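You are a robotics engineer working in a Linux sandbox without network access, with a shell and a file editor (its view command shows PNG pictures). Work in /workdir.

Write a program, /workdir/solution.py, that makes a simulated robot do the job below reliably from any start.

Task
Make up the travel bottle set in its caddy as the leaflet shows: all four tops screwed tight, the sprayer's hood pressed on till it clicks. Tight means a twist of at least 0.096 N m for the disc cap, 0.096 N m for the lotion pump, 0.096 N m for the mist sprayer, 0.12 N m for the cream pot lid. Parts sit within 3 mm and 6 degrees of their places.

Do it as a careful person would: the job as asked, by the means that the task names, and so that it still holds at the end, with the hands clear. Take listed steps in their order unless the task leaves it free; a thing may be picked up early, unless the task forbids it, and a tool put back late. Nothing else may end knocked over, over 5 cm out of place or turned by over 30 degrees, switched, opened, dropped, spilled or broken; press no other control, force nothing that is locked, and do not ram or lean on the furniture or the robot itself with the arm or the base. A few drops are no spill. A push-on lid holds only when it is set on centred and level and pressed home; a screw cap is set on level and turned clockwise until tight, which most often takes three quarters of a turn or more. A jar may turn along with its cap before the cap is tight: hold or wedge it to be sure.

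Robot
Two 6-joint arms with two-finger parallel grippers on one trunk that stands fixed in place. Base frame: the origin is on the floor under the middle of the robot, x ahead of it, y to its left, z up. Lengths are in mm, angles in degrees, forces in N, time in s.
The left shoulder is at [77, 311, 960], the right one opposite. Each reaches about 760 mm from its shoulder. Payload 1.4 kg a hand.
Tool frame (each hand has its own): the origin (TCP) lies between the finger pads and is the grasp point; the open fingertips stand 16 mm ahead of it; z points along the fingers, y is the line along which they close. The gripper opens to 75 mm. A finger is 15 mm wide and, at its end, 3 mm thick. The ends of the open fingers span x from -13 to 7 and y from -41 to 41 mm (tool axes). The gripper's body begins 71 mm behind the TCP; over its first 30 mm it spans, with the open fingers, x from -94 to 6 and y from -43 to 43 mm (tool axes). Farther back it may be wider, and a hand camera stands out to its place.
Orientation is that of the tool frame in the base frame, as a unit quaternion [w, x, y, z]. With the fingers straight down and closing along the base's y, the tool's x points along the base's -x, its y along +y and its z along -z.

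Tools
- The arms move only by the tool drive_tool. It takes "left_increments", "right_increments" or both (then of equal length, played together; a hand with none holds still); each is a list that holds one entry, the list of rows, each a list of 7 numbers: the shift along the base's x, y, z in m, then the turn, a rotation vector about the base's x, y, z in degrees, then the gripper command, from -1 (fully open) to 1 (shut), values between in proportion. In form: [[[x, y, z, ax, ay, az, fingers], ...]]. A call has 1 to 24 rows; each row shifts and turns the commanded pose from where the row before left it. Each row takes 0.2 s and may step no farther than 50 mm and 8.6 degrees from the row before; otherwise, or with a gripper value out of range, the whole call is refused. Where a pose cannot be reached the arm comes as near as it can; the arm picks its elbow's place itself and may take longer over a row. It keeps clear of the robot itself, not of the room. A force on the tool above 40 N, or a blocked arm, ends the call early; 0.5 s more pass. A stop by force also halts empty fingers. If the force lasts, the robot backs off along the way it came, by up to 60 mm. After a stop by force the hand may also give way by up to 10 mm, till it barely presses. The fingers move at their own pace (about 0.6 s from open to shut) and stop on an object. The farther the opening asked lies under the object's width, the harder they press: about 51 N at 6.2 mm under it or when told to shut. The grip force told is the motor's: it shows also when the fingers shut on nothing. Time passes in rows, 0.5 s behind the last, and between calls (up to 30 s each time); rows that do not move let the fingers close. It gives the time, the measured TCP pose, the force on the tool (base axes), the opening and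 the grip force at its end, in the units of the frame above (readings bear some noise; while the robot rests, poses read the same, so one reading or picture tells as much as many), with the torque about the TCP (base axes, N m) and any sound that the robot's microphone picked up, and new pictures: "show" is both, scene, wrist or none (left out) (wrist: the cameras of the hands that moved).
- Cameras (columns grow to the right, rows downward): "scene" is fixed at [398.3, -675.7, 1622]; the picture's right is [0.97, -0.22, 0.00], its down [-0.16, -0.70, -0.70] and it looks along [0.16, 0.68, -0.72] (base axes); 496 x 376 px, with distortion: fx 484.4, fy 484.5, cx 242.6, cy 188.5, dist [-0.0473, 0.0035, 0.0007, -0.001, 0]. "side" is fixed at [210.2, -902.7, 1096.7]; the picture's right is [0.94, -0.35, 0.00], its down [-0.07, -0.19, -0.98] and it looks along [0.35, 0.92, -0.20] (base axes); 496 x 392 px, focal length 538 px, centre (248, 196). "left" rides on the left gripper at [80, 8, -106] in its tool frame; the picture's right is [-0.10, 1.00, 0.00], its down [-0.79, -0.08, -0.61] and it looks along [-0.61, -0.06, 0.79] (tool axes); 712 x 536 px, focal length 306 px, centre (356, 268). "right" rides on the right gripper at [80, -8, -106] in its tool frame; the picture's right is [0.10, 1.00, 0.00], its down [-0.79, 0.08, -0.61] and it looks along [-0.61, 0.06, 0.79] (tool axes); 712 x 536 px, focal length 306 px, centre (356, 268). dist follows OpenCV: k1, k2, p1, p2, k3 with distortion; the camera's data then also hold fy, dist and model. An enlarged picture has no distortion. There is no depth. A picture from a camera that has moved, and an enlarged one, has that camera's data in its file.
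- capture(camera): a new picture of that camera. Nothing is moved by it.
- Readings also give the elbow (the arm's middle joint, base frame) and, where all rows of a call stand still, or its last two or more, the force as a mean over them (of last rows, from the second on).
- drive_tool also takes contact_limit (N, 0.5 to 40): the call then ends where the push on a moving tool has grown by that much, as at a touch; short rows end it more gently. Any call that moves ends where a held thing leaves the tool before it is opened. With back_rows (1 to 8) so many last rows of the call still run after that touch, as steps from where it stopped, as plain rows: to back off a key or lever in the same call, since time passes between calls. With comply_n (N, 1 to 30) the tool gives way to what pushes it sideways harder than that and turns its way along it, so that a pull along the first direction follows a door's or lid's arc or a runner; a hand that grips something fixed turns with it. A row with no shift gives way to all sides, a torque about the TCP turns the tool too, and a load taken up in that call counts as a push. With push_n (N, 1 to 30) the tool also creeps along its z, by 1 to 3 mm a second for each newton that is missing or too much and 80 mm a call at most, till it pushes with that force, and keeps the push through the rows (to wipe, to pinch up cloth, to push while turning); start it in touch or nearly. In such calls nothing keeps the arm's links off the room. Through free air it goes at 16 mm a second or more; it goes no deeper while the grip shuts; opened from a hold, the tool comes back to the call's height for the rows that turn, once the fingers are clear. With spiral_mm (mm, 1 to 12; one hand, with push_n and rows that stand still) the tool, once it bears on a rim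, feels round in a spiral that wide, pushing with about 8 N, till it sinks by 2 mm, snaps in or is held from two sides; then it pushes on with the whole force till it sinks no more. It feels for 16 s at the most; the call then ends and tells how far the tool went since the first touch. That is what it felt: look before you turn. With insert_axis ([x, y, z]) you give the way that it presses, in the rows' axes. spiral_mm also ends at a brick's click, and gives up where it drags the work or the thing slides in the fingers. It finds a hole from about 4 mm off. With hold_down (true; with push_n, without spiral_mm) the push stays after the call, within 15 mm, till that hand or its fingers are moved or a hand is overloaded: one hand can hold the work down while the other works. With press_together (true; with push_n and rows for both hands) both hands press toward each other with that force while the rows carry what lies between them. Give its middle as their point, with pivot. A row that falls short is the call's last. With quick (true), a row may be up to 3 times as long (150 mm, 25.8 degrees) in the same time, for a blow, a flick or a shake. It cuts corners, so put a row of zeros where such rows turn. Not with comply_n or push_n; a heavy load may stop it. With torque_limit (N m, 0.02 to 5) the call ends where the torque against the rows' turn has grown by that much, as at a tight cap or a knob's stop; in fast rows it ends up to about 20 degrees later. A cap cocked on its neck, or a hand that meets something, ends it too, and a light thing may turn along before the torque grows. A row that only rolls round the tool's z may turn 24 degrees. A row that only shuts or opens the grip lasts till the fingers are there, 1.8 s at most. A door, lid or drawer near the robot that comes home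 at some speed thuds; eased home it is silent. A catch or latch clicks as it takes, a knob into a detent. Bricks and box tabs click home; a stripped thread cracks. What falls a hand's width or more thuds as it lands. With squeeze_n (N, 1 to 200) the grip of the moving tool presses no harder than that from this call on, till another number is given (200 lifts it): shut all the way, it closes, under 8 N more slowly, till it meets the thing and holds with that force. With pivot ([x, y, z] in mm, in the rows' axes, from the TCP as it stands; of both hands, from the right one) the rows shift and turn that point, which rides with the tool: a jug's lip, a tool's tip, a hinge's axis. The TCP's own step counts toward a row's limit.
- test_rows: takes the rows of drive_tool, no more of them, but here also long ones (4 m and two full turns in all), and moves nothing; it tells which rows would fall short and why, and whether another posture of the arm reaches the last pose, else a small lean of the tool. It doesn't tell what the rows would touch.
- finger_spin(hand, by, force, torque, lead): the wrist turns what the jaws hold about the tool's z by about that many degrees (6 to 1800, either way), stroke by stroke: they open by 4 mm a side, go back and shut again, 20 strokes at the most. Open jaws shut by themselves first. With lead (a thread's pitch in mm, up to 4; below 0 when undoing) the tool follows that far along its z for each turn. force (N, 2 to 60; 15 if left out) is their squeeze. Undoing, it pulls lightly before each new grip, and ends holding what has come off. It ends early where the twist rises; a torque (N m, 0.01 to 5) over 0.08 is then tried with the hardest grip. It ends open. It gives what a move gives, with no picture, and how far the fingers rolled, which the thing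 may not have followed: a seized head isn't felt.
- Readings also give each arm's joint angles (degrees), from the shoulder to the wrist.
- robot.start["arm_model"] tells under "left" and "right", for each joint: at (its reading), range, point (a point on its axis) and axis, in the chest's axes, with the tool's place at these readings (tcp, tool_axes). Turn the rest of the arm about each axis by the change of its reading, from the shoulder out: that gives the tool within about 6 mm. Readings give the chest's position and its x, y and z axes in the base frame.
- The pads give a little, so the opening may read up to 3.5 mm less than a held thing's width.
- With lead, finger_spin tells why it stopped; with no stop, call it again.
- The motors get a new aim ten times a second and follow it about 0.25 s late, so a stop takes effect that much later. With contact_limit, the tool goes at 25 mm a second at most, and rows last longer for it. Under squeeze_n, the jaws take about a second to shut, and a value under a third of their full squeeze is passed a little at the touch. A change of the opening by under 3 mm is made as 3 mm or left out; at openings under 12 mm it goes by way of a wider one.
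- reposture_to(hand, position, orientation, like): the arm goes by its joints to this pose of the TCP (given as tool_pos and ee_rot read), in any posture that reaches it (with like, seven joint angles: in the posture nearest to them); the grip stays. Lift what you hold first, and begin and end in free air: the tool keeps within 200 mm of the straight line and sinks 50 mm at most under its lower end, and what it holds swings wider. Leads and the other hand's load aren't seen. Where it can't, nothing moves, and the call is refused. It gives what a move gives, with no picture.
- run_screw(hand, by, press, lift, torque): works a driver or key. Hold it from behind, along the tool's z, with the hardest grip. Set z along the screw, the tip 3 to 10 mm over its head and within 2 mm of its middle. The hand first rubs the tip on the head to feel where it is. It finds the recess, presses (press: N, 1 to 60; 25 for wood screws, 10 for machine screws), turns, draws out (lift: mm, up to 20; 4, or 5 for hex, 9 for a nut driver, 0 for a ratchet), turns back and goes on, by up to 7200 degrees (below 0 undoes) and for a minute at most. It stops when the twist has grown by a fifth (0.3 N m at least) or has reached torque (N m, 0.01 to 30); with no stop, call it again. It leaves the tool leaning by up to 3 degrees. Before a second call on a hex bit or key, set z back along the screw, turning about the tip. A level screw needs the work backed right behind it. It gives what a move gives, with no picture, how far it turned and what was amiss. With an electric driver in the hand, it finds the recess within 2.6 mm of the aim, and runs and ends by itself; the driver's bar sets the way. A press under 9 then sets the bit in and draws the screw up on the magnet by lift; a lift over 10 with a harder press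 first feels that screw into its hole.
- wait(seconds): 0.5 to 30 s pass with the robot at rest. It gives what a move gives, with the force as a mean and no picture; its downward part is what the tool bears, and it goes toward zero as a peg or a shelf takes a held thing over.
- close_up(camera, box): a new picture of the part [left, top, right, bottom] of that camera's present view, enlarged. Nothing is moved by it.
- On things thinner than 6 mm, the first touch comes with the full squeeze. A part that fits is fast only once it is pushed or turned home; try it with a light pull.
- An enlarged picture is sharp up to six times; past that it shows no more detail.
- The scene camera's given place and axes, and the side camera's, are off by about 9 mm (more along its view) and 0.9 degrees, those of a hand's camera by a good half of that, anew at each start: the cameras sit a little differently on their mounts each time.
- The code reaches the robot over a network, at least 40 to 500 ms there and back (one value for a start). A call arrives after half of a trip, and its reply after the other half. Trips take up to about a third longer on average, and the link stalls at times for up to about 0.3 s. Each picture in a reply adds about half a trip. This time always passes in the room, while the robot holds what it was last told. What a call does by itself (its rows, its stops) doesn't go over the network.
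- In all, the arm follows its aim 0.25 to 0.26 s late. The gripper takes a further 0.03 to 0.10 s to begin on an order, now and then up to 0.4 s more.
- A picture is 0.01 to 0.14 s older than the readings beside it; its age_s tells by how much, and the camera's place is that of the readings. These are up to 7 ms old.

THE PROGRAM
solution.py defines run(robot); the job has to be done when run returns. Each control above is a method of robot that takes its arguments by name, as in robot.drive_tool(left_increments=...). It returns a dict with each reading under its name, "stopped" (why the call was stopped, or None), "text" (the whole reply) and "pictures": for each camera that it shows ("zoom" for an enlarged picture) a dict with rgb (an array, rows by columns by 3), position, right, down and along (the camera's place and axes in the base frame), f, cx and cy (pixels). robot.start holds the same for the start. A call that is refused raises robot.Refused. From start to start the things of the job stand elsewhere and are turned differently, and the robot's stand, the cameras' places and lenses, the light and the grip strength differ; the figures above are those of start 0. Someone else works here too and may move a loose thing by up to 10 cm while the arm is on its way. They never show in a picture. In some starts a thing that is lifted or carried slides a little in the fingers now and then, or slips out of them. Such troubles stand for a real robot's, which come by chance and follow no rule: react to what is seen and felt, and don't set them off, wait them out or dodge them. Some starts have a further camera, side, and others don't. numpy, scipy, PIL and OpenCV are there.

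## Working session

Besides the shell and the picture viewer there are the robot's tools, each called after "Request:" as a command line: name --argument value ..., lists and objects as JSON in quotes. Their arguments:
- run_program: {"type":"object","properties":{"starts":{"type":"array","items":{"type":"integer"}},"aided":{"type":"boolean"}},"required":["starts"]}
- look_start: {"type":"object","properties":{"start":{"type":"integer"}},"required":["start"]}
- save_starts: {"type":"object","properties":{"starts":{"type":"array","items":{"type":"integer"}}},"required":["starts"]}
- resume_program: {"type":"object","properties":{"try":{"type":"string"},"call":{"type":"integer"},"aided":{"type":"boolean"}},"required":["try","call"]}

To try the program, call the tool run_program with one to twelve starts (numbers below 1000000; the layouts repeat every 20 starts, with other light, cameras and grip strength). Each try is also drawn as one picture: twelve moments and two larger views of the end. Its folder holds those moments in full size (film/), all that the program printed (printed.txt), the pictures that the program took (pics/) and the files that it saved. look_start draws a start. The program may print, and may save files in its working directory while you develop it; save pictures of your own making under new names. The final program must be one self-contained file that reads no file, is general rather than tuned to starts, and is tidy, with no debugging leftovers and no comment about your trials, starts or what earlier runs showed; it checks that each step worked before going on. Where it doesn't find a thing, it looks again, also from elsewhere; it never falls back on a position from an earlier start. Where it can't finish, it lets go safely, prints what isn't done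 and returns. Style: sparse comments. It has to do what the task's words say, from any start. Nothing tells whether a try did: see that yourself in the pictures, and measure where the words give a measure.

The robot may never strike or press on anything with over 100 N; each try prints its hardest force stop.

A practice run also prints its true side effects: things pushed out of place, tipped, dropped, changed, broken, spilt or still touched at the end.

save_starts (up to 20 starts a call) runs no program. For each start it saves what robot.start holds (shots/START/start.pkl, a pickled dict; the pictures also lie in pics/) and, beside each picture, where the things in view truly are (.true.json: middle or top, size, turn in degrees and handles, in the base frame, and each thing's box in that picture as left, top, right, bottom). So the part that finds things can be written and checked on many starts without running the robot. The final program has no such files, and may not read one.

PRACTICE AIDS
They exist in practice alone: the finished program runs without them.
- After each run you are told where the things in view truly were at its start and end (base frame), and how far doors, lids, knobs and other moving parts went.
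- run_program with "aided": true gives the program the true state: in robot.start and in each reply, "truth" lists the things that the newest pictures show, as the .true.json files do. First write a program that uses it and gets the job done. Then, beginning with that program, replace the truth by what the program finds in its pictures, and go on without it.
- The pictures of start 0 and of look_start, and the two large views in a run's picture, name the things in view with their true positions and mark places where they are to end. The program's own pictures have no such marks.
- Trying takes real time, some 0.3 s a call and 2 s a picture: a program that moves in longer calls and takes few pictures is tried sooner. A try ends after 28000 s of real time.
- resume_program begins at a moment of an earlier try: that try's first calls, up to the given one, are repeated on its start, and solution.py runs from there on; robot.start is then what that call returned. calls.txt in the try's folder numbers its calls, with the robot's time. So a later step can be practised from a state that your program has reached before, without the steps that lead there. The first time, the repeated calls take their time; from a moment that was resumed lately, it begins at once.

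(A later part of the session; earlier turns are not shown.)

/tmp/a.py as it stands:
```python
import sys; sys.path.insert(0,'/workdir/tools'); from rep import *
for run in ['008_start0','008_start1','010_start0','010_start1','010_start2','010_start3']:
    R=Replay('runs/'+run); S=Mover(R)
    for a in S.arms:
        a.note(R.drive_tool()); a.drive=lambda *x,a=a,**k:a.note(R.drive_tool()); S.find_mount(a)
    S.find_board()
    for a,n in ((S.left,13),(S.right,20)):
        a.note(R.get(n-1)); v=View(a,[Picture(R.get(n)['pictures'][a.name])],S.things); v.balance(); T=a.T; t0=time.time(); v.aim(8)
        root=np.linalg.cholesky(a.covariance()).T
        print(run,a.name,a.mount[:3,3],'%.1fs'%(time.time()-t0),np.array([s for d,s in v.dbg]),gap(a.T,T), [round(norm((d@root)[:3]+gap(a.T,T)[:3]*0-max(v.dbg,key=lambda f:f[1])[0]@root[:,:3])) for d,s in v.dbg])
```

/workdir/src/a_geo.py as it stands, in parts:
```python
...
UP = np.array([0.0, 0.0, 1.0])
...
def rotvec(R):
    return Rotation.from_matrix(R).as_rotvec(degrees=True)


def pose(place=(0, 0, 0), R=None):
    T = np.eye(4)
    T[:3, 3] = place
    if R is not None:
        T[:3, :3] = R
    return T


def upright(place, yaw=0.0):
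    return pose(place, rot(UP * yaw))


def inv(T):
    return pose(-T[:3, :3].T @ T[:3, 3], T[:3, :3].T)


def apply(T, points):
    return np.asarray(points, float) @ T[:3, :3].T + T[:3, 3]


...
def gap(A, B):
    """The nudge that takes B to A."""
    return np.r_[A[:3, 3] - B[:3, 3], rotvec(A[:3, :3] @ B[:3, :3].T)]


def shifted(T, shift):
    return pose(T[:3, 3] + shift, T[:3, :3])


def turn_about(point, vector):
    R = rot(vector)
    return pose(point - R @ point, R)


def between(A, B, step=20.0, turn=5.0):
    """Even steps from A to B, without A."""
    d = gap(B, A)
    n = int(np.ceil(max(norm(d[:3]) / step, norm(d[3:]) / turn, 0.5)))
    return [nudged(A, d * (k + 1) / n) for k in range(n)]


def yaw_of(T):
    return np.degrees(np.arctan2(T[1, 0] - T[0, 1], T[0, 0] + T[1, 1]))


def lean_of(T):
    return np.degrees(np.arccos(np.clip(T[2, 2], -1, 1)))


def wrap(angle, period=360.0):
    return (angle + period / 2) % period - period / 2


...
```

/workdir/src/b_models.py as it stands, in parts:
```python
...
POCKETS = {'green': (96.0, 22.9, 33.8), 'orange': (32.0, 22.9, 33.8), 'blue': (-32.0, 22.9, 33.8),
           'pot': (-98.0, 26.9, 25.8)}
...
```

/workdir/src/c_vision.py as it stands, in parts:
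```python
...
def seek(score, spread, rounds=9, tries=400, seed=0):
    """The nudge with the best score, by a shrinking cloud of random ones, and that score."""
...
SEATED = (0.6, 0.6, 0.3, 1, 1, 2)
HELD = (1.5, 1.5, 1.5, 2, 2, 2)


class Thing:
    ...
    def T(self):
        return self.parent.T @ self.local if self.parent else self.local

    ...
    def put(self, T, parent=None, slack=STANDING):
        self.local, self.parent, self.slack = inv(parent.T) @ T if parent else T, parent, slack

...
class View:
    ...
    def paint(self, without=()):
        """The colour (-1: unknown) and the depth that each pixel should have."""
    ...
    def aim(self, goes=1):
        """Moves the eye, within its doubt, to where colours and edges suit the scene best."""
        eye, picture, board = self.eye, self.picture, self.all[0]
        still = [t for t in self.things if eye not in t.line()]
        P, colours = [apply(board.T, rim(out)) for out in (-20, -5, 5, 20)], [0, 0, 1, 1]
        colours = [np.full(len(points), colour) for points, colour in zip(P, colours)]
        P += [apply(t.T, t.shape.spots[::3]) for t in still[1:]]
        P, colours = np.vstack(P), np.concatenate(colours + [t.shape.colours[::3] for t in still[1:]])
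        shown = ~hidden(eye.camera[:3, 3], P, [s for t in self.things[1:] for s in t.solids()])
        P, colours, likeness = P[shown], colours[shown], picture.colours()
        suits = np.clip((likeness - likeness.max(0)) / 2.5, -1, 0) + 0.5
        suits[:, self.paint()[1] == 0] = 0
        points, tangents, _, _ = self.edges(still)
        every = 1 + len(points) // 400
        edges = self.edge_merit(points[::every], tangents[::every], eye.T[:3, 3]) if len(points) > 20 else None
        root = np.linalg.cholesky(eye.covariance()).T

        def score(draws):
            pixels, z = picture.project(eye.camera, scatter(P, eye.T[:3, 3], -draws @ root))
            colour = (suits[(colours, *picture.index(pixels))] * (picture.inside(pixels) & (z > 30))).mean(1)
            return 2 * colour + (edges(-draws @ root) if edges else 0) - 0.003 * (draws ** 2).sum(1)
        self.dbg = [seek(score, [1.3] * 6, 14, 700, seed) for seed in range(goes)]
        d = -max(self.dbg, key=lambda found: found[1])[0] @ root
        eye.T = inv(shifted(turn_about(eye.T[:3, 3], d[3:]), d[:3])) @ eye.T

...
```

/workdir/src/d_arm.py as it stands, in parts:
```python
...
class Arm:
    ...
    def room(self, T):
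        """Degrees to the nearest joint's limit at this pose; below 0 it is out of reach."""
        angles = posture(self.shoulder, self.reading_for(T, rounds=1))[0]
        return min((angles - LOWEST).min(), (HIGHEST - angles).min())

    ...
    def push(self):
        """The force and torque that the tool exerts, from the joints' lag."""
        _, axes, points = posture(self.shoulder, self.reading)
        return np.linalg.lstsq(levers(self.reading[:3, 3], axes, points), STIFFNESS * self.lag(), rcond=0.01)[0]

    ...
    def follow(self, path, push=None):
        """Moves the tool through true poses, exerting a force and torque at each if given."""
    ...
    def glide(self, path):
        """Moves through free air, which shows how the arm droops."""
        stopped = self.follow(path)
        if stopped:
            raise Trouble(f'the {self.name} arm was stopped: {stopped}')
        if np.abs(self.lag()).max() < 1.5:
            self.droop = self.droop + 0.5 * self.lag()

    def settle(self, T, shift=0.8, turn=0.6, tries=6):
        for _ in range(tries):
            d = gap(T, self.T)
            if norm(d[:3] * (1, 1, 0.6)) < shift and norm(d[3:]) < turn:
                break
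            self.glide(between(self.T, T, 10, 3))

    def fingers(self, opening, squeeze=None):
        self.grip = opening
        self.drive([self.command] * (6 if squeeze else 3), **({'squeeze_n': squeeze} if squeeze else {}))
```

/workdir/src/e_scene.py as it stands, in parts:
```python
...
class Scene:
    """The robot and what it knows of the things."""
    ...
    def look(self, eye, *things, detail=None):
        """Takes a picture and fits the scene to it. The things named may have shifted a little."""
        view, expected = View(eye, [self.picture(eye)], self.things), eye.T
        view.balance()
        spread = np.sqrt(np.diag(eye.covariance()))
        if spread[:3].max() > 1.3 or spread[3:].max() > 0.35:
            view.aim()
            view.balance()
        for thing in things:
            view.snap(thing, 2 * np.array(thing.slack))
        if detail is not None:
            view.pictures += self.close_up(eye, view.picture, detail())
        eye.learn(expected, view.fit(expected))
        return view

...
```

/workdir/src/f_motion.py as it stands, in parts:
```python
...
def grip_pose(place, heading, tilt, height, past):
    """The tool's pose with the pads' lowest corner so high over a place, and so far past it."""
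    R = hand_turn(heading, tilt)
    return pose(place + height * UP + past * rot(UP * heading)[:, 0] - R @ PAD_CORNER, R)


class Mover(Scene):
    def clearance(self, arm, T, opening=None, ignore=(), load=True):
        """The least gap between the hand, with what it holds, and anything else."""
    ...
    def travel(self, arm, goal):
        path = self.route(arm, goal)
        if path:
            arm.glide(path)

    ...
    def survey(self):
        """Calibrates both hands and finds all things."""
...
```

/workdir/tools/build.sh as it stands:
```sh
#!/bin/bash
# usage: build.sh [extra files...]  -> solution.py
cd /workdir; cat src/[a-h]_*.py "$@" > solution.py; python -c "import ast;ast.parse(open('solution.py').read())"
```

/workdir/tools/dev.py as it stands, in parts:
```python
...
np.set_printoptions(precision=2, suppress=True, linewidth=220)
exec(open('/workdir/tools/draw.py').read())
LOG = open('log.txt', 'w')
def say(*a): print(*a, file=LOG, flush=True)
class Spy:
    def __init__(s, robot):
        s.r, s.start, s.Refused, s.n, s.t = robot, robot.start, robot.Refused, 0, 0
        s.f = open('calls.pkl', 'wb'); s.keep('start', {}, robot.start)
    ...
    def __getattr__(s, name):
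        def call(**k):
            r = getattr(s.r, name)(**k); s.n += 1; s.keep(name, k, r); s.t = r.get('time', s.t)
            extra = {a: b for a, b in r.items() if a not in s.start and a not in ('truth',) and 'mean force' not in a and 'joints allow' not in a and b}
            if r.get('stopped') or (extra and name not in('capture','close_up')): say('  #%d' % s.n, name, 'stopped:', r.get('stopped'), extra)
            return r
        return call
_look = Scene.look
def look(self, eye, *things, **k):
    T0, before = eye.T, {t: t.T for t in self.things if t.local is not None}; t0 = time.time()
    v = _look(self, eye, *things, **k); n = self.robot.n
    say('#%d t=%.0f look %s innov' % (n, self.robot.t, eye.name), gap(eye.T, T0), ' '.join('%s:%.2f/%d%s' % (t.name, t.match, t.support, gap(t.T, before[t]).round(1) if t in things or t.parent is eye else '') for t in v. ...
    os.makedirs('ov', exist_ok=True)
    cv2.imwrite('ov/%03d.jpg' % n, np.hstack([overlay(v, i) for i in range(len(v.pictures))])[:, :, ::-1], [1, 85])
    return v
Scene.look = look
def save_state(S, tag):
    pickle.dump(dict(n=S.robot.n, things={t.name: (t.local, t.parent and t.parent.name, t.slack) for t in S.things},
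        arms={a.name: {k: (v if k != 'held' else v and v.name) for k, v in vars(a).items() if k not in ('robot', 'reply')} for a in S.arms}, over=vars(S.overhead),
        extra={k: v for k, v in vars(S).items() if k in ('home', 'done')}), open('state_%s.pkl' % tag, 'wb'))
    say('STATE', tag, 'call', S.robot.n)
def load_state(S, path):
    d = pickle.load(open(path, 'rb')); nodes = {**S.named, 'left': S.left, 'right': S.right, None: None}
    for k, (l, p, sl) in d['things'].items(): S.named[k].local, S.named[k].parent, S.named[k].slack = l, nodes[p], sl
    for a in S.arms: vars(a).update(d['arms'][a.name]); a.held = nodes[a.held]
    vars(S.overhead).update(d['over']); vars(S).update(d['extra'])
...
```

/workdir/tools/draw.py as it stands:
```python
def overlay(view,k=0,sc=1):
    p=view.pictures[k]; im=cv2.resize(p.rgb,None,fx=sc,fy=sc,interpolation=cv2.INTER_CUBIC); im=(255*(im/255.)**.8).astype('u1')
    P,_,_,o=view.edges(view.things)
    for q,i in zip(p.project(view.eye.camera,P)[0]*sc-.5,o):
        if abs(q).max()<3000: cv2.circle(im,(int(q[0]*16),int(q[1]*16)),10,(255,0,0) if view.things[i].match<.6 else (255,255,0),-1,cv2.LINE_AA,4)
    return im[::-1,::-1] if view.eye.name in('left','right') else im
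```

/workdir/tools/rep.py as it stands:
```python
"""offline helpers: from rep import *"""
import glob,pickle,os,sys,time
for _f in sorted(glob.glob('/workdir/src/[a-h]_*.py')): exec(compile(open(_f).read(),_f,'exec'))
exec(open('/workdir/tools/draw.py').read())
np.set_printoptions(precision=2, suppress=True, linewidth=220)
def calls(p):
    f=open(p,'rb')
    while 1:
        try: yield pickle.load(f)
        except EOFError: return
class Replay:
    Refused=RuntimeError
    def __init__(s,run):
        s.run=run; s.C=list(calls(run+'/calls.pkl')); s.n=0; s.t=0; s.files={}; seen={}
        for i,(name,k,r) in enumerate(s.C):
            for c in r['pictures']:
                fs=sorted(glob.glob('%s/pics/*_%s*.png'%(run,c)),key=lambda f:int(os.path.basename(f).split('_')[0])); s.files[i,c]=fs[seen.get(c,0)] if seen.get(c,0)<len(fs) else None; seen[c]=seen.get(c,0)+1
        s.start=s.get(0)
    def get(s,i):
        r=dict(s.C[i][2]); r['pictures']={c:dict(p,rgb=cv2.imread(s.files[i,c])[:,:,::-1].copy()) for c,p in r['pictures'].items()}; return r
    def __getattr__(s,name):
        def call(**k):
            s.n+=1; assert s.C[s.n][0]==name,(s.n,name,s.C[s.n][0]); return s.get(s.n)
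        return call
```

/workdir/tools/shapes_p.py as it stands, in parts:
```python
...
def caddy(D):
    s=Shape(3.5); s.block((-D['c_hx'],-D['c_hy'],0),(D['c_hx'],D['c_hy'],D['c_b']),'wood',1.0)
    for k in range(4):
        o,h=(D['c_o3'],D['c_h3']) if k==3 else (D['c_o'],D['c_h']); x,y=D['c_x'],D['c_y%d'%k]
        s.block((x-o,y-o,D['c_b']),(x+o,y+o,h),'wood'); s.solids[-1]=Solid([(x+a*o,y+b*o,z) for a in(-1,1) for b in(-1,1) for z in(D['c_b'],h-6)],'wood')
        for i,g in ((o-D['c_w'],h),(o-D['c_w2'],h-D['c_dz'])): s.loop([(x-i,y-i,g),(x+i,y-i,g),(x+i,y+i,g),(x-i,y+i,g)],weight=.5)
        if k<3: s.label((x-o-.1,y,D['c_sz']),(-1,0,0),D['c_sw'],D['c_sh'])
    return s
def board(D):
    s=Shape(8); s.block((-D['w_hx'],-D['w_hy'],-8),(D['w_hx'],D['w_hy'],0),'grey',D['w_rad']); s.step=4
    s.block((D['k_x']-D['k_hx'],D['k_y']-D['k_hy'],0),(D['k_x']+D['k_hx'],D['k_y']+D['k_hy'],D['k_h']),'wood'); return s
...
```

```bash
cd /workdir && python - <<'EOF'
s=open('/workdir/src/c_vision.py').read()
s=s.replace('''        suits[:, self.paint()[1] == 0] = 0
''','''        suits[1] -= 2 * np.clip(suits[0] - suits[1], 0, 1)  # things may hide the board, but no grey lies beside it
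        suits[:, self.paint()[1] == 0] = 0
''')
open('/workdir/src/c_vision.py','w').write(s)
EOF
python /tmp/a.py
```

```text
008_start0 left [  77.28    7.87 -112.72] 6.4s [1.07 1.07 1.07 1.08 1.07 1.07 1.07 1.07] [  0.08  -0.39 -19.86   1.26   1.03   0.2 ] [2, 4, 2, 0, 3, 3, 2, 4]
008_start0 right [  81.71   -7.29 -107.61] 6.7s [1. 1. 1. 1. 1. 1. 1. 1.] [ -2.73 -11.56 -29.27  -1.67   1.34   2.08] [1, 1, 1, 2, 1, 1, 0, 0]
008_start1 left [  76.27    7.28 -103.78] 5.7s [1.1 1.1 1.1 1.1 1.1 1.1 1.1 1.1] [-3.9  15.55  5.38  3.33  1.11 -5.84] [2, 3, 0, 4, 2, 2, 3, 3]
008_start1 right [  84.24   -9.64 -107.02] 6.7s [1.11 1.11 1.11 1.11 1.11 1.11 1.11 1.11] [-9.62 14.1   7.25  2.65 -2.57 -2.24] [3, 2, 1, 2, 2, 0, 2, 0]
010_start0 left [  77.28    7.86 -112.73] 6.1s [1.09 1.09 1.09 1.09 1.09 1.09 1.09 1.09] [  0.3   -3.95 -16.04   1.89   1.3    0.43] [3, 5, 3, 3, 3, 3, 0, 2]
010_start0 right [  81.71   -7.28 -107.61] 5.4s [0.99 0.99 0.99 0.99 0.99 0.99 0.99 0.99] [ -2.44 -11.01 -27.78  -1.6    1.54   2.07] [2, 4, 2, 2, 0, 2, 0, 1]
010_start1 left [  76.27    7.28 -103.77] 5.2s [1.09 1.09 1.09 1.09 1.09 1.09 1.09 1.09] [-1.58 14.24  8.4   3.76  1.84 -5.81] [2, 0, 4, 4, 2, 0, 4, 8]
010_start1 right [  84.24   -9.63 -107.03] 6.1s [1.1 1.1 1.1 1.1 1.1 1.1 1.1 1.1] [-7.75 14.3   6.58  2.72 -2.27 -2.34] [0, 3, 2, 1, 1, 1, 1, 2]
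010_start2 left [  79.9    11.37 -112.52] 5.4s [1.15 1.15 1.16 1.15 1.16 1.15 1.16 1.15] [-14.26  13.06   1.33   2.92   1.23  -0.23] [2, 1, 1, 0, 0, 0, 2, 1]
010_start2 right [  75.07   -7.83 -107.35] 6.1s [1.02 1.02 1.02 1.02 1.02 1.02 1.02 1.02] [-13.3    4.01  -1.3    0.45   1.94  -0.47] [2, 3, 1, 1, 3, 0, 1, 1]
010_start3 left [ 82.93   2.   -98.87] 6.6s [1.07 1.07 1.06 1.06 1.06 1.07 1.06 1.07] [  0.52 -28.99   6.18   0.15  -0.74   3.93] [2, 0, 1, 1, 3, 0, 1, 3]
010_start3 right [ 78.64  -5.38 -99.67] 6.3s [1. 1. 1. 1. 1. 1. 1. 1.] [  0.72 -26.06   1.97   0.37  -2.18  -0.49] [2, 3, 0, 0, 1, 1, 1, 0]
```

```bash
cd /workdir && python - <<'EOF'
s=open('/workdir/src/c_vision.py').read()
s=s.replace('''        self.dbg = [seek(score, [1.3] * 6, 14, 700, seed) for seed in range(goes)]
        d = -max(self.dbg, key=lambda found: found[1])[0] @ root
''','''        d = -max((seek(score, [1.3] * 6, 14, 700, seed) for seed in range(goes)), key=lambda found: found[1])[0] @ root
''')
open('/workdir/src/c_vision.py','w').write(s)
s=open('/workdir/src/e_scene.py').read()
s=s.replace("            view.aim()\n","            view.aim(3 if spread[:3].max() > 10 else 1)\n")
open('/workdir/src/e_scene.py','w').write(s)
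EOF
cat > /tmp/a.py <<'EOF'
import sys; sys.path.insert(0,'/workdir/tools'); from rep import *
exec(open('/workdir/tools/dev.py').read().split('def save_state')[1].join(['def save_state','']))
R=Replay('runs/010_start2'); S=Mover(R); load_state(S,'runs/010_start2/state_surveyed.pkl'); N=S.named
def rng(a,P,tilt,h,past,op,ign,thr=(6,2.5)):
    ok=[hd for hd in range(-120,121,4) if a.room(G:=grip_pose(P,hd,tilt,h,past))>thr[0] and S.clearance(a,G,op,ign)>thr[1]]
    if not ok: return '-'
    segs=np.split(ok,np.flatnonzero(np.diff(ok)>4)+1); return ' '.join('%d..%d'%(s[0],s[-1]) for s in segs)
for n in ('green','orange','blue','pot'): N[n].put(S.caddy.T@upright((0,POCKETS[n][0],6)),S.caddy)
t0=time.time()
for top,b,z in (('disc','green',77),('pump','orange',77),('sprayer','blue',77),('hood','blue',93),('lid','pot',41)):
    t=N[top]; op=58 if top=='lid' else 44; h=9 if top=='hood' else 3.5
    for a in S.arms: print(top,'pick',a.name,{tl:rng(a,t.place,tl,h,2,op,[t]) for tl in (20,30,40,45,50,55,60,70,80)})
    t.put(N[b].T@upright((0,0,z)),N[b])
    for a in S.arms: print(top,'place',a.name,{tl:rng(a,t.place,tl,h,2,op,[t]) for tl in (30,40,45,50,55,60,70,80,90)})
print(time.time()-t0)
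EOF
python /tmp/a.py
```

```text
disc pick left {20: '-', 30: '-100..16', 40: '-108..24', 45: '-112..28', 50: '-112..28', 55: '-48..28', 60: '-', 70: '-', 80: '-'}
disc pick right {20: '-72..120', 30: '-68..120', 40: '-64..120', 45: '-60..104', 50: '-56..104', 55: '-56..52', 60: '-', 70: '-', 80: '-'}
disc place left {30: '-16..-4', 40: '-56..40', 45: '-64..44', 50: '-68..48', 55: '-68..52', 60: '-72..52', 70: '-76..56', 80: '-68..40', 90: '-64..-48'}
disc place right {30: '-', 40: '-', 45: '-', 50: '-', 55: '-', 60: '-', 70: '-', 80: '-', 90: '-'}
pump pick left {20: '-', 30: '-', 40: '-', 45: '-', 50: '-', 55: '-', 60: '-', 70: '-64..-8', 80: '-'}
pump pick right {20: '-', 30: '-', 40: '-8..48', 45: '-20..60', 50: '-28..68', 55: '-32..72', 60: '-36..44 60..76', 70: '-40..20', 80: '-40..16'}
pump place left {30: '-', 40: '-56..24', 45: '-64..32', 50: '-68..36', 55: '-72..40', 60: '-76..44', 70: '-80..-80 -36..48', 80: '-36..40', 90: '-'}
pump place right {30: '-', 40: '-', 45: '-', 50: '-', 55: '-', 60: '-', 70: '24..52', 80: '12..40', 90: '8..40'}
sprayer pick left {20: '-', 30: '-', 40: '-', 45: '-', 50: '-', 55: '-', 60: '-', 70: '-', 80: '-'}
sprayer pick right {20: '-', 30: '-', 40: '-32..56', 45: '-36..64', 50: '-44..68', 55: '-44..72', 60: '-48..72', 70: '-52..76', 80: '-44..-16 8..72'}
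sprayer place left {30: '-', 40: '-44..4', 45: '-60..16', 50: '-68..24', 55: '-72..-64 -56..-56 -36..28', 60: '-28..32', 70: '-28..40', 80: '-28..44', 90: '-'}
sprayer place right {30: '-', 40: '-', 45: '-', 50: '-', 55: '-', 60: '12..56', 70: '-4..72', 80: '-8..76', 90: '-12..56'}
hood pick left {20: '-', 30: '-', 40: '-', 45: '-', 50: '-', 55: '-', 60: '-', 70: '-', 80: '-'}
hood pick right {20: '-88..116', 30: '-84..112', 40: '-76..104', 45: '-76..104', 50: '-72..100', 55: '-72..100', 60: '-', 70: '-', 80: '-'}
hood place left {30: '-', 40: '-40..-4', 45: '-56..12', 50: '-64..24', 55: '-68..28', 60: '-72..32', 70: '-68..40', 80: '-28..44', 90: '-32..36'}
hood place right {30: '-', 40: '-', 45: '-', 50: '-', 55: '-', 60: '16..52', 70: '0..72', 80: '-8..76', 90: '-12..80'}
lid pick left {20: '-', 30: '-', 40: '-88..-8', 45: '-96..0', 50: '-100..4', 55: '-56..8', 60: '-', 70: '-', 80: '-'}
lid pick right {20: '-84..120', 30: '-76..116', 40: '-72..112', 45: '-68..108', 50: '-64..104', 55: '-60..100', 60: '-', 70: '-', 80: '-'}
lid place left {30: '-', 40: '-', 45: '-8..-4', 50: '-8..8', 55: '-12..16', 60: '-12..20', 70: '-16..28', 80: '-', 90: '-'}
lid place right {30: '-', 40: '-', 45: '-', 50: '4..56', 55: '-4..64', 60: '-12..72', 70: '-16..68', 80: '-', 90: '-'}
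12.920883893966675
```

```bash
cd /workdir
python - <<'EOF'
s=open('/workdir/src/c_vision.py').read()
s=s.replace("HELD = (1.5, 1.5, 1.5, 2, 2, 2)\n","GRIPPED = (0.05, 0.1, 0.1, 0.1, 0.05, 0.1)\nSLIPPED = (4, 2, 4, 3, 10, 3)\n")
open('/workdir/src/c_vision.py','w').write(s)
s=open('/workdir/tools/dev.py').read()
s=s.replace("    os.makedirs('ov'","""    tr=getattr(self.robot,'truth',None) or []; tr=tr['things'] if isinstance(tr,dict) else tr
    for t in v.things:
        for d in tr:
            if d['name']==TRUE.get(t.name) and (t in things or t.parent is eye):
                B=pose((575,25,748))@inv(self.board.T)@t.T; mid=t.shape.middle*(t.name not in('pump','sprayer'))+(t.name in('pump','sprayer'))*np.array([0,0,-12.])
                say('      %s est-true'%t.name,(apply(B,mid)-d['centre']).round(1),'lean %.1f/%s'%(lean_of(B),d.get('tilt')),'yaw %.0f/%s'%(yaw_of(B),d.get('yaw')),d.get('foot_top_z'))
    os.makedirs('ov'""")
s=s.replace("_look = Scene.look","TRUE=dict(green='green refill bottle',orange='orange refill bottle',blue='blue refill bottle',pot='pink cream pot',disc='disc cap',pump='lotion pump',sprayer='mist sprayer',hood='sprayer hood',lid='cream pot lid',caddy='bottle caddy')\n_look = Scene.look")
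s=s.replace("s.t = r.get('time', s.t)","s.t = r.get('time', s.t); s.truth = r.get('truth')")
s=s.replace("robot.Refused, 0, 0","robot.Refused, 0, 0; s.truth = None")
s+='''def st(a,tag=''): say('   ',tag,'#%d'%a.robot.n,a.T[:3,3].round(1),'F',a.force,'M',a.torque,'push',a.push()[[1,2,5]],'open',a.opening,a.squeeze)
'''
open('/workdir/tools/dev.py','w').write(s)
EOF
cat > tools/x4.py <<'EOF'
GRIPS = {'green': (42, 8, 62, 30), 'orange': (42, 8, 62, 30), 'blue': (42, 8, 62, 30), 'pot': (24, 8, 64, 30),
         'disc': (3.5, 2, 50, 15), 'lid': (3.5, 2, 64, 15), 'hood': (9, 2, 50, 8), 'pump': (3.5, 2, 50, 15), 'sprayer': (3.5, 2, 50, 15)}
def take(S,a,t,hd,tilt):
    h,past,op,sq=GRIPS[t.name]; a.grip=op
    L=inv(t.T)@grip_pose(t.place,hd,tilt,h,past); G=lambda:t.T@L
    S.travel(a,G()@pose((0,0,-55))); S.look(a,t)
    a.glide(between(a.T,G(),10,3)); S.look(a,t); a.settle(G()); say('   err',gap(G(),a.T))
    a.fingers(0,sq); st(a,'grip'); S.look(a,t); t.put(t.T,a,GRIPPED); a.held=t
def sink(S,a,end,step=4):
    for T in between(a.T,end,step):
        a.follow([T]); say('   sink',gap(T,a.T),a.push()[[1,2,5]])
        if a.T[2,3]-T[2,3]>3.5: return False
    return True
@guarded
def run(robot):
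    S=Mover(robot); S.survey(); a=S.left
    for name in ('green','orange','blue','pot'):
        t=S.named[name]; take(S,a,t,wrap(yaw_of(t.T),90),50)
        a.glide(between(a.T,shifted(a.T,30*UP),10))
        y,half,top=POCKETS[name]
        def goal(z): return S.caddy.T@upright((0,y,z),90*round((yaw_of(t.T)-yaw_of(S.caddy.T))/90))@inv(t.local)
        S.travel(a,goal(top+12)); S.look(a,S.caddy); a.settle(goal(top+4)); S.look(a,S.caddy); a.settle(goal(top+3))
        sink(S,a,goal(1)); say('seat',gap(t.T,goal(6)@t.local))
        a.follow([a.T]); a.fingers(54); a.held=None; t.put(t.T,S.caddy,SEATED); a.glide(between(a.T,a.T@pose((0,0,-60)),10)); S.look(a,t,S.caddy)
        say('rel',(inv(S.caddy.T)@t.T)[:3,3],rotvec((inv(S.caddy.T)@t.T)[:3,:3]))
    save_state(S,'seated')
    t,b=S.named['disc'],S.named['green']; take(S,a,t,-40,48)
    a.glide(between(a.T,shifted(a.T,30*UP),10))
    def goal(z,hd):
        T=upright(apply(b.T,(0,0,z)))@inv(t.local); return turn_about(apply(b.T,(0,0,z)),UP*(hd-np.degrees(np.arctan2(T[1,2],T[0,2]))))@T
    S.travel(a,goal(100,25)); S.look(a,b,S.caddy); a.settle(goal(93,25)); S.look(a,b,S.caddy); a.settle(goal(92,25))
    save_state(S,'hover')
    sink(S,a,goal(70,25),3); S.look(a,b,S.caddy); say('height',(inv(b.T)@t.T)[:3,3])
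EOF
tools/build.sh tools/dev.py tools/x4.py
```

```text
(no output)
```

Request:
run_program --starts '[2,3,4]' --aided true

```text
start 2: the program ran to its end; ended at 245 s after 157 calls; force stops 0; side effects: tb disc is still touched; picture: runs/011_start2/film.png
truly, at the start (base frame, mm): green refill bottle middle [500.0, 235.0, 792.0], turned -90.0 degrees; orange refill bottle middle [500.0, 160.0, 792.0], turned -90.0 degrees; blue refill bottle middle [500.0, 85.0, 792.0], turned -90.0 degrees; pink cream pot middle [500.0, 5.0, 773.0], turned -90.0 degrees; disc cap middle [490.0, -75.0, 760.0], turned -90.0 degrees; lotion pump middle [656.0, -110.0, 803.0], turned -90.0 degrees; mist sprayer middle [660.0, -185.0, 802.0], turned -90.0 degrees; sprayer hood middle [555.0, -185.0, 761.0], turned 180.0 degrees; cream pot lid middle [480.0, -160.0, 756.0], turned -90.0 degrees; hair towel middle [576.0, 576.0, 763.0], its own corners [[556.0, 567.0, 745.0], [682.0, 479.0, 748.0], [667.0, 660.0, 745.0], [465.0, 712.0, 745.0]], 33% lying open
truly, at the end (base frame, mm): green refill bottle middle [657.0, 205.0, 799.0], turned -90.0 degrees; orange refill bottle middle [655.0, 142.0, 798.0], turned -89.0 degrees; blue refill bottle middle [656.0, 78.0, 798.0], turned -90.0 degrees; pink cream pot middle [656.0, 12.0, 779.0], turned -90.0 degrees; disc cap middle [657.0, 205.0, 849.0], turned -23.0 degrees; lotion pump middle [656.0, -110.0, 803.0], turned -90.0 degrees; mist sprayer middle [660.0, -185.0, 802.0], turned -90.0 degrees; sprayer hood middle [555.0, -185.0, 761.0], turned 180.0 degrees; cream pot lid middle [480.0, -160.0, 756.0], turned -90.0 degrees; bottle caddy middle [656.0, 110.0, 765.0], turned -90.0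 degrees; grey work board middle [575.0, 25.0, 777.0], turned -90.0 degrees; bottle leaflet middle [900.0, 32.0, 873.0], turned -101.0 degrees; hair towel middle [576.0, 576.0, 763.0], its own corners [[556.0, 567.0, 745.0], [682.0, 479.0, 748.0], [667.0, 660.0, 745.0], [465.0, 712.0, 745.0]], 33% lying open

start 3: the program ran to its end; ended at 198 s after 126 calls; force stops 0; side effects: none; picture: runs/011_start3/film.png
truly, at the start (base frame, mm): green refill bottle middle [500.0, 235.0, 792.0], turned -90.0 degrees; orange refill bottle middle [500.0, 160.0, 792.0], turned -90.0 degrees; blue refill bottle middle [500.0, 85.0, 792.0], turned -90.0 degrees; pink cream pot middle [500.0, 5.0, 773.0], turned -90.0 degrees; disc cap middle [490.0, -75.0, 760.0], turned -90.0 degrees; lotion pump middle [656.0, -110.0, 803.0], turned -90.0 degrees; mist sprayer middle [660.0, -185.0, 802.0], turned -90.0 degrees; sprayer hood middle [555.0, -185.0, 761.0], turned 180.0 degrees; cream pot lid middle [480.0, -160.0, 756.0], turned -90.0 degrees; hair towel middle [576.0, 576.0, 763.0], its own corners [[556.0, 567.0, 745.0], [682.0, 479.0, 748.0], [667.0, 660.0, 745.0], [465.0, 712.0, 745.0]], 33% lying open
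truly, at the end (base frame, mm): green refill bottle middle [655.0, 205.0, 798.0], turned -91.0 degrees; orange refill bottle middle [656.0, 141.0, 798.0], turned -90.0 degrees; blue refill bottle middle [656.0, 77.0, 798.0], turned -90.0 degrees; pink cream pot middle [500.0, 5.0, 773.0], turned -90.0 degrees; disc cap middle [490.0, -75.0, 760.0], turned -90.0 degrees; lotion pump middle [656.0, -110.0, 803.0], turned -90.0 degrees; mist sprayer middle [660.0, -185.0, 802.0], turned -90.0 degrees; sprayer hood middle [555.0, -185.0, 761.0], turned 180.0 degrees; cream pot lid middle [480.0, -160.0, 756.0], turned -90.0 degrees; bottle caddy middle [655.0, 110.0, 765.0], turned -90.0 degrees; grey work board middle [575.0, 25.0, 777.0], turned -90.0 degrees; bottle leaflet middle [915.0, 67.0, 873.0], turned -90.0 degrees; small roller middle [698.0, -15.0, 489.0], turned 180.0 degrees; small roller middle [698.0, -73.0, 489.0], turned 180.0 degrees; green work board middle [770.0, 55.0, 454.0], turned -90.0 degrees; roller lid middle [856.0, -80.0, 503.0], turned -90.0 degrees
l(a,G()@pose((0,0,-55))); S.look(a,t)
    ~~~~~~~~^^^^^^^^^^^^^^^^^^^^^^^
  File "solution.py", line 1107, in travel
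    path = self.route(arm, goal)
  File "solution.py", line 1104, in route
    raise Trouble(f'no clear way for the {arm.name} arm')
<run_path>.Trouble: no clear way for the left arm

start 4: the program ran to its end; ended at 266 s after 168 calls; force stops 0; side effects: tb disc is still touched; picture: runs/011_start4/film.png
truly, at the start (base frame, mm): green refill bottle middle [500.0, 235.0, 792.0], turned -90.0 degrees; orange refill bottle middle [500.0, 160.0, 792.0], turned -90.0 degrees; blue refill bottle middle [500.0, 85.0, 792.0], turned -90.0 degrees; pink cream pot middle [500.0, 5.0, 773.0], turned -90.0 degrees; disc cap middle [490.0, -75.0, 760.0], turned -90.0 degrees; lotion pump middle [656.0, -110.0, 803.0], turned -90.0 degrees; mist sprayer middle [660.0, -185.0, 802.0], turned -90.0 degrees; sprayer hood middle [555.0, -185.0, 761.0], turned 180.0 degrees; cream pot lid middle [480.0, -160.0, 756.0], turned -90.0 degrees; hair towel middle [576.0, 576.0, 763.0], its own corners [[556.0, 567.0, 745.0], [682.0, 479.0, 748.0], [667.0, 660.0, 745.0], [465.0, 712.0, 745.0]], 33% lying open
truly, at the end (base frame, mm): green refill bottle middle [656.0, 206.0, 799.0], turned -90.0 degrees; orange refill bottle middle [656.0, 141.0, 798.0], turned -90.0 degrees; blue refill bottle middle [655.0, 78.0, 798.0], turned -91.0 degrees; pink cream pot middle [656.0, 12.0, 779.0], turned -90.0 degrees; disc cap middle [658.0, 206.0, 849.0], turned -24.0 degrees; lotion pump middle [656.0, -110.0, 803.0], turned -90.0 degrees; mist sprayer middle [660.0, -185.0, 802.0], turned -90.0 degrees; sprayer hood middle [555.0, -185.0, 761.0], turned 180.0 degrees; cream pot lid middle [480.0, -160.0, 756.0], turned -90.0 degrees; bottle caddy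 middle [655.0, 110.0, 765.0], turned -90.0 degrees; bottle leaflet middle [860.0, 69.0, 873.0], turned -94.0 degrees; grey work board middle [575.0, 25.0, 777.0], turned -90.0 degrees; hair towel middle [576.0, 576.0, 763.0], its own corners [[556.0, 567.0, 745.0], [682.0, 479.0, 748.0], [667.0, 660.0, 745.0], [465.0, 712.0, 745.0]], 33% lying open
```

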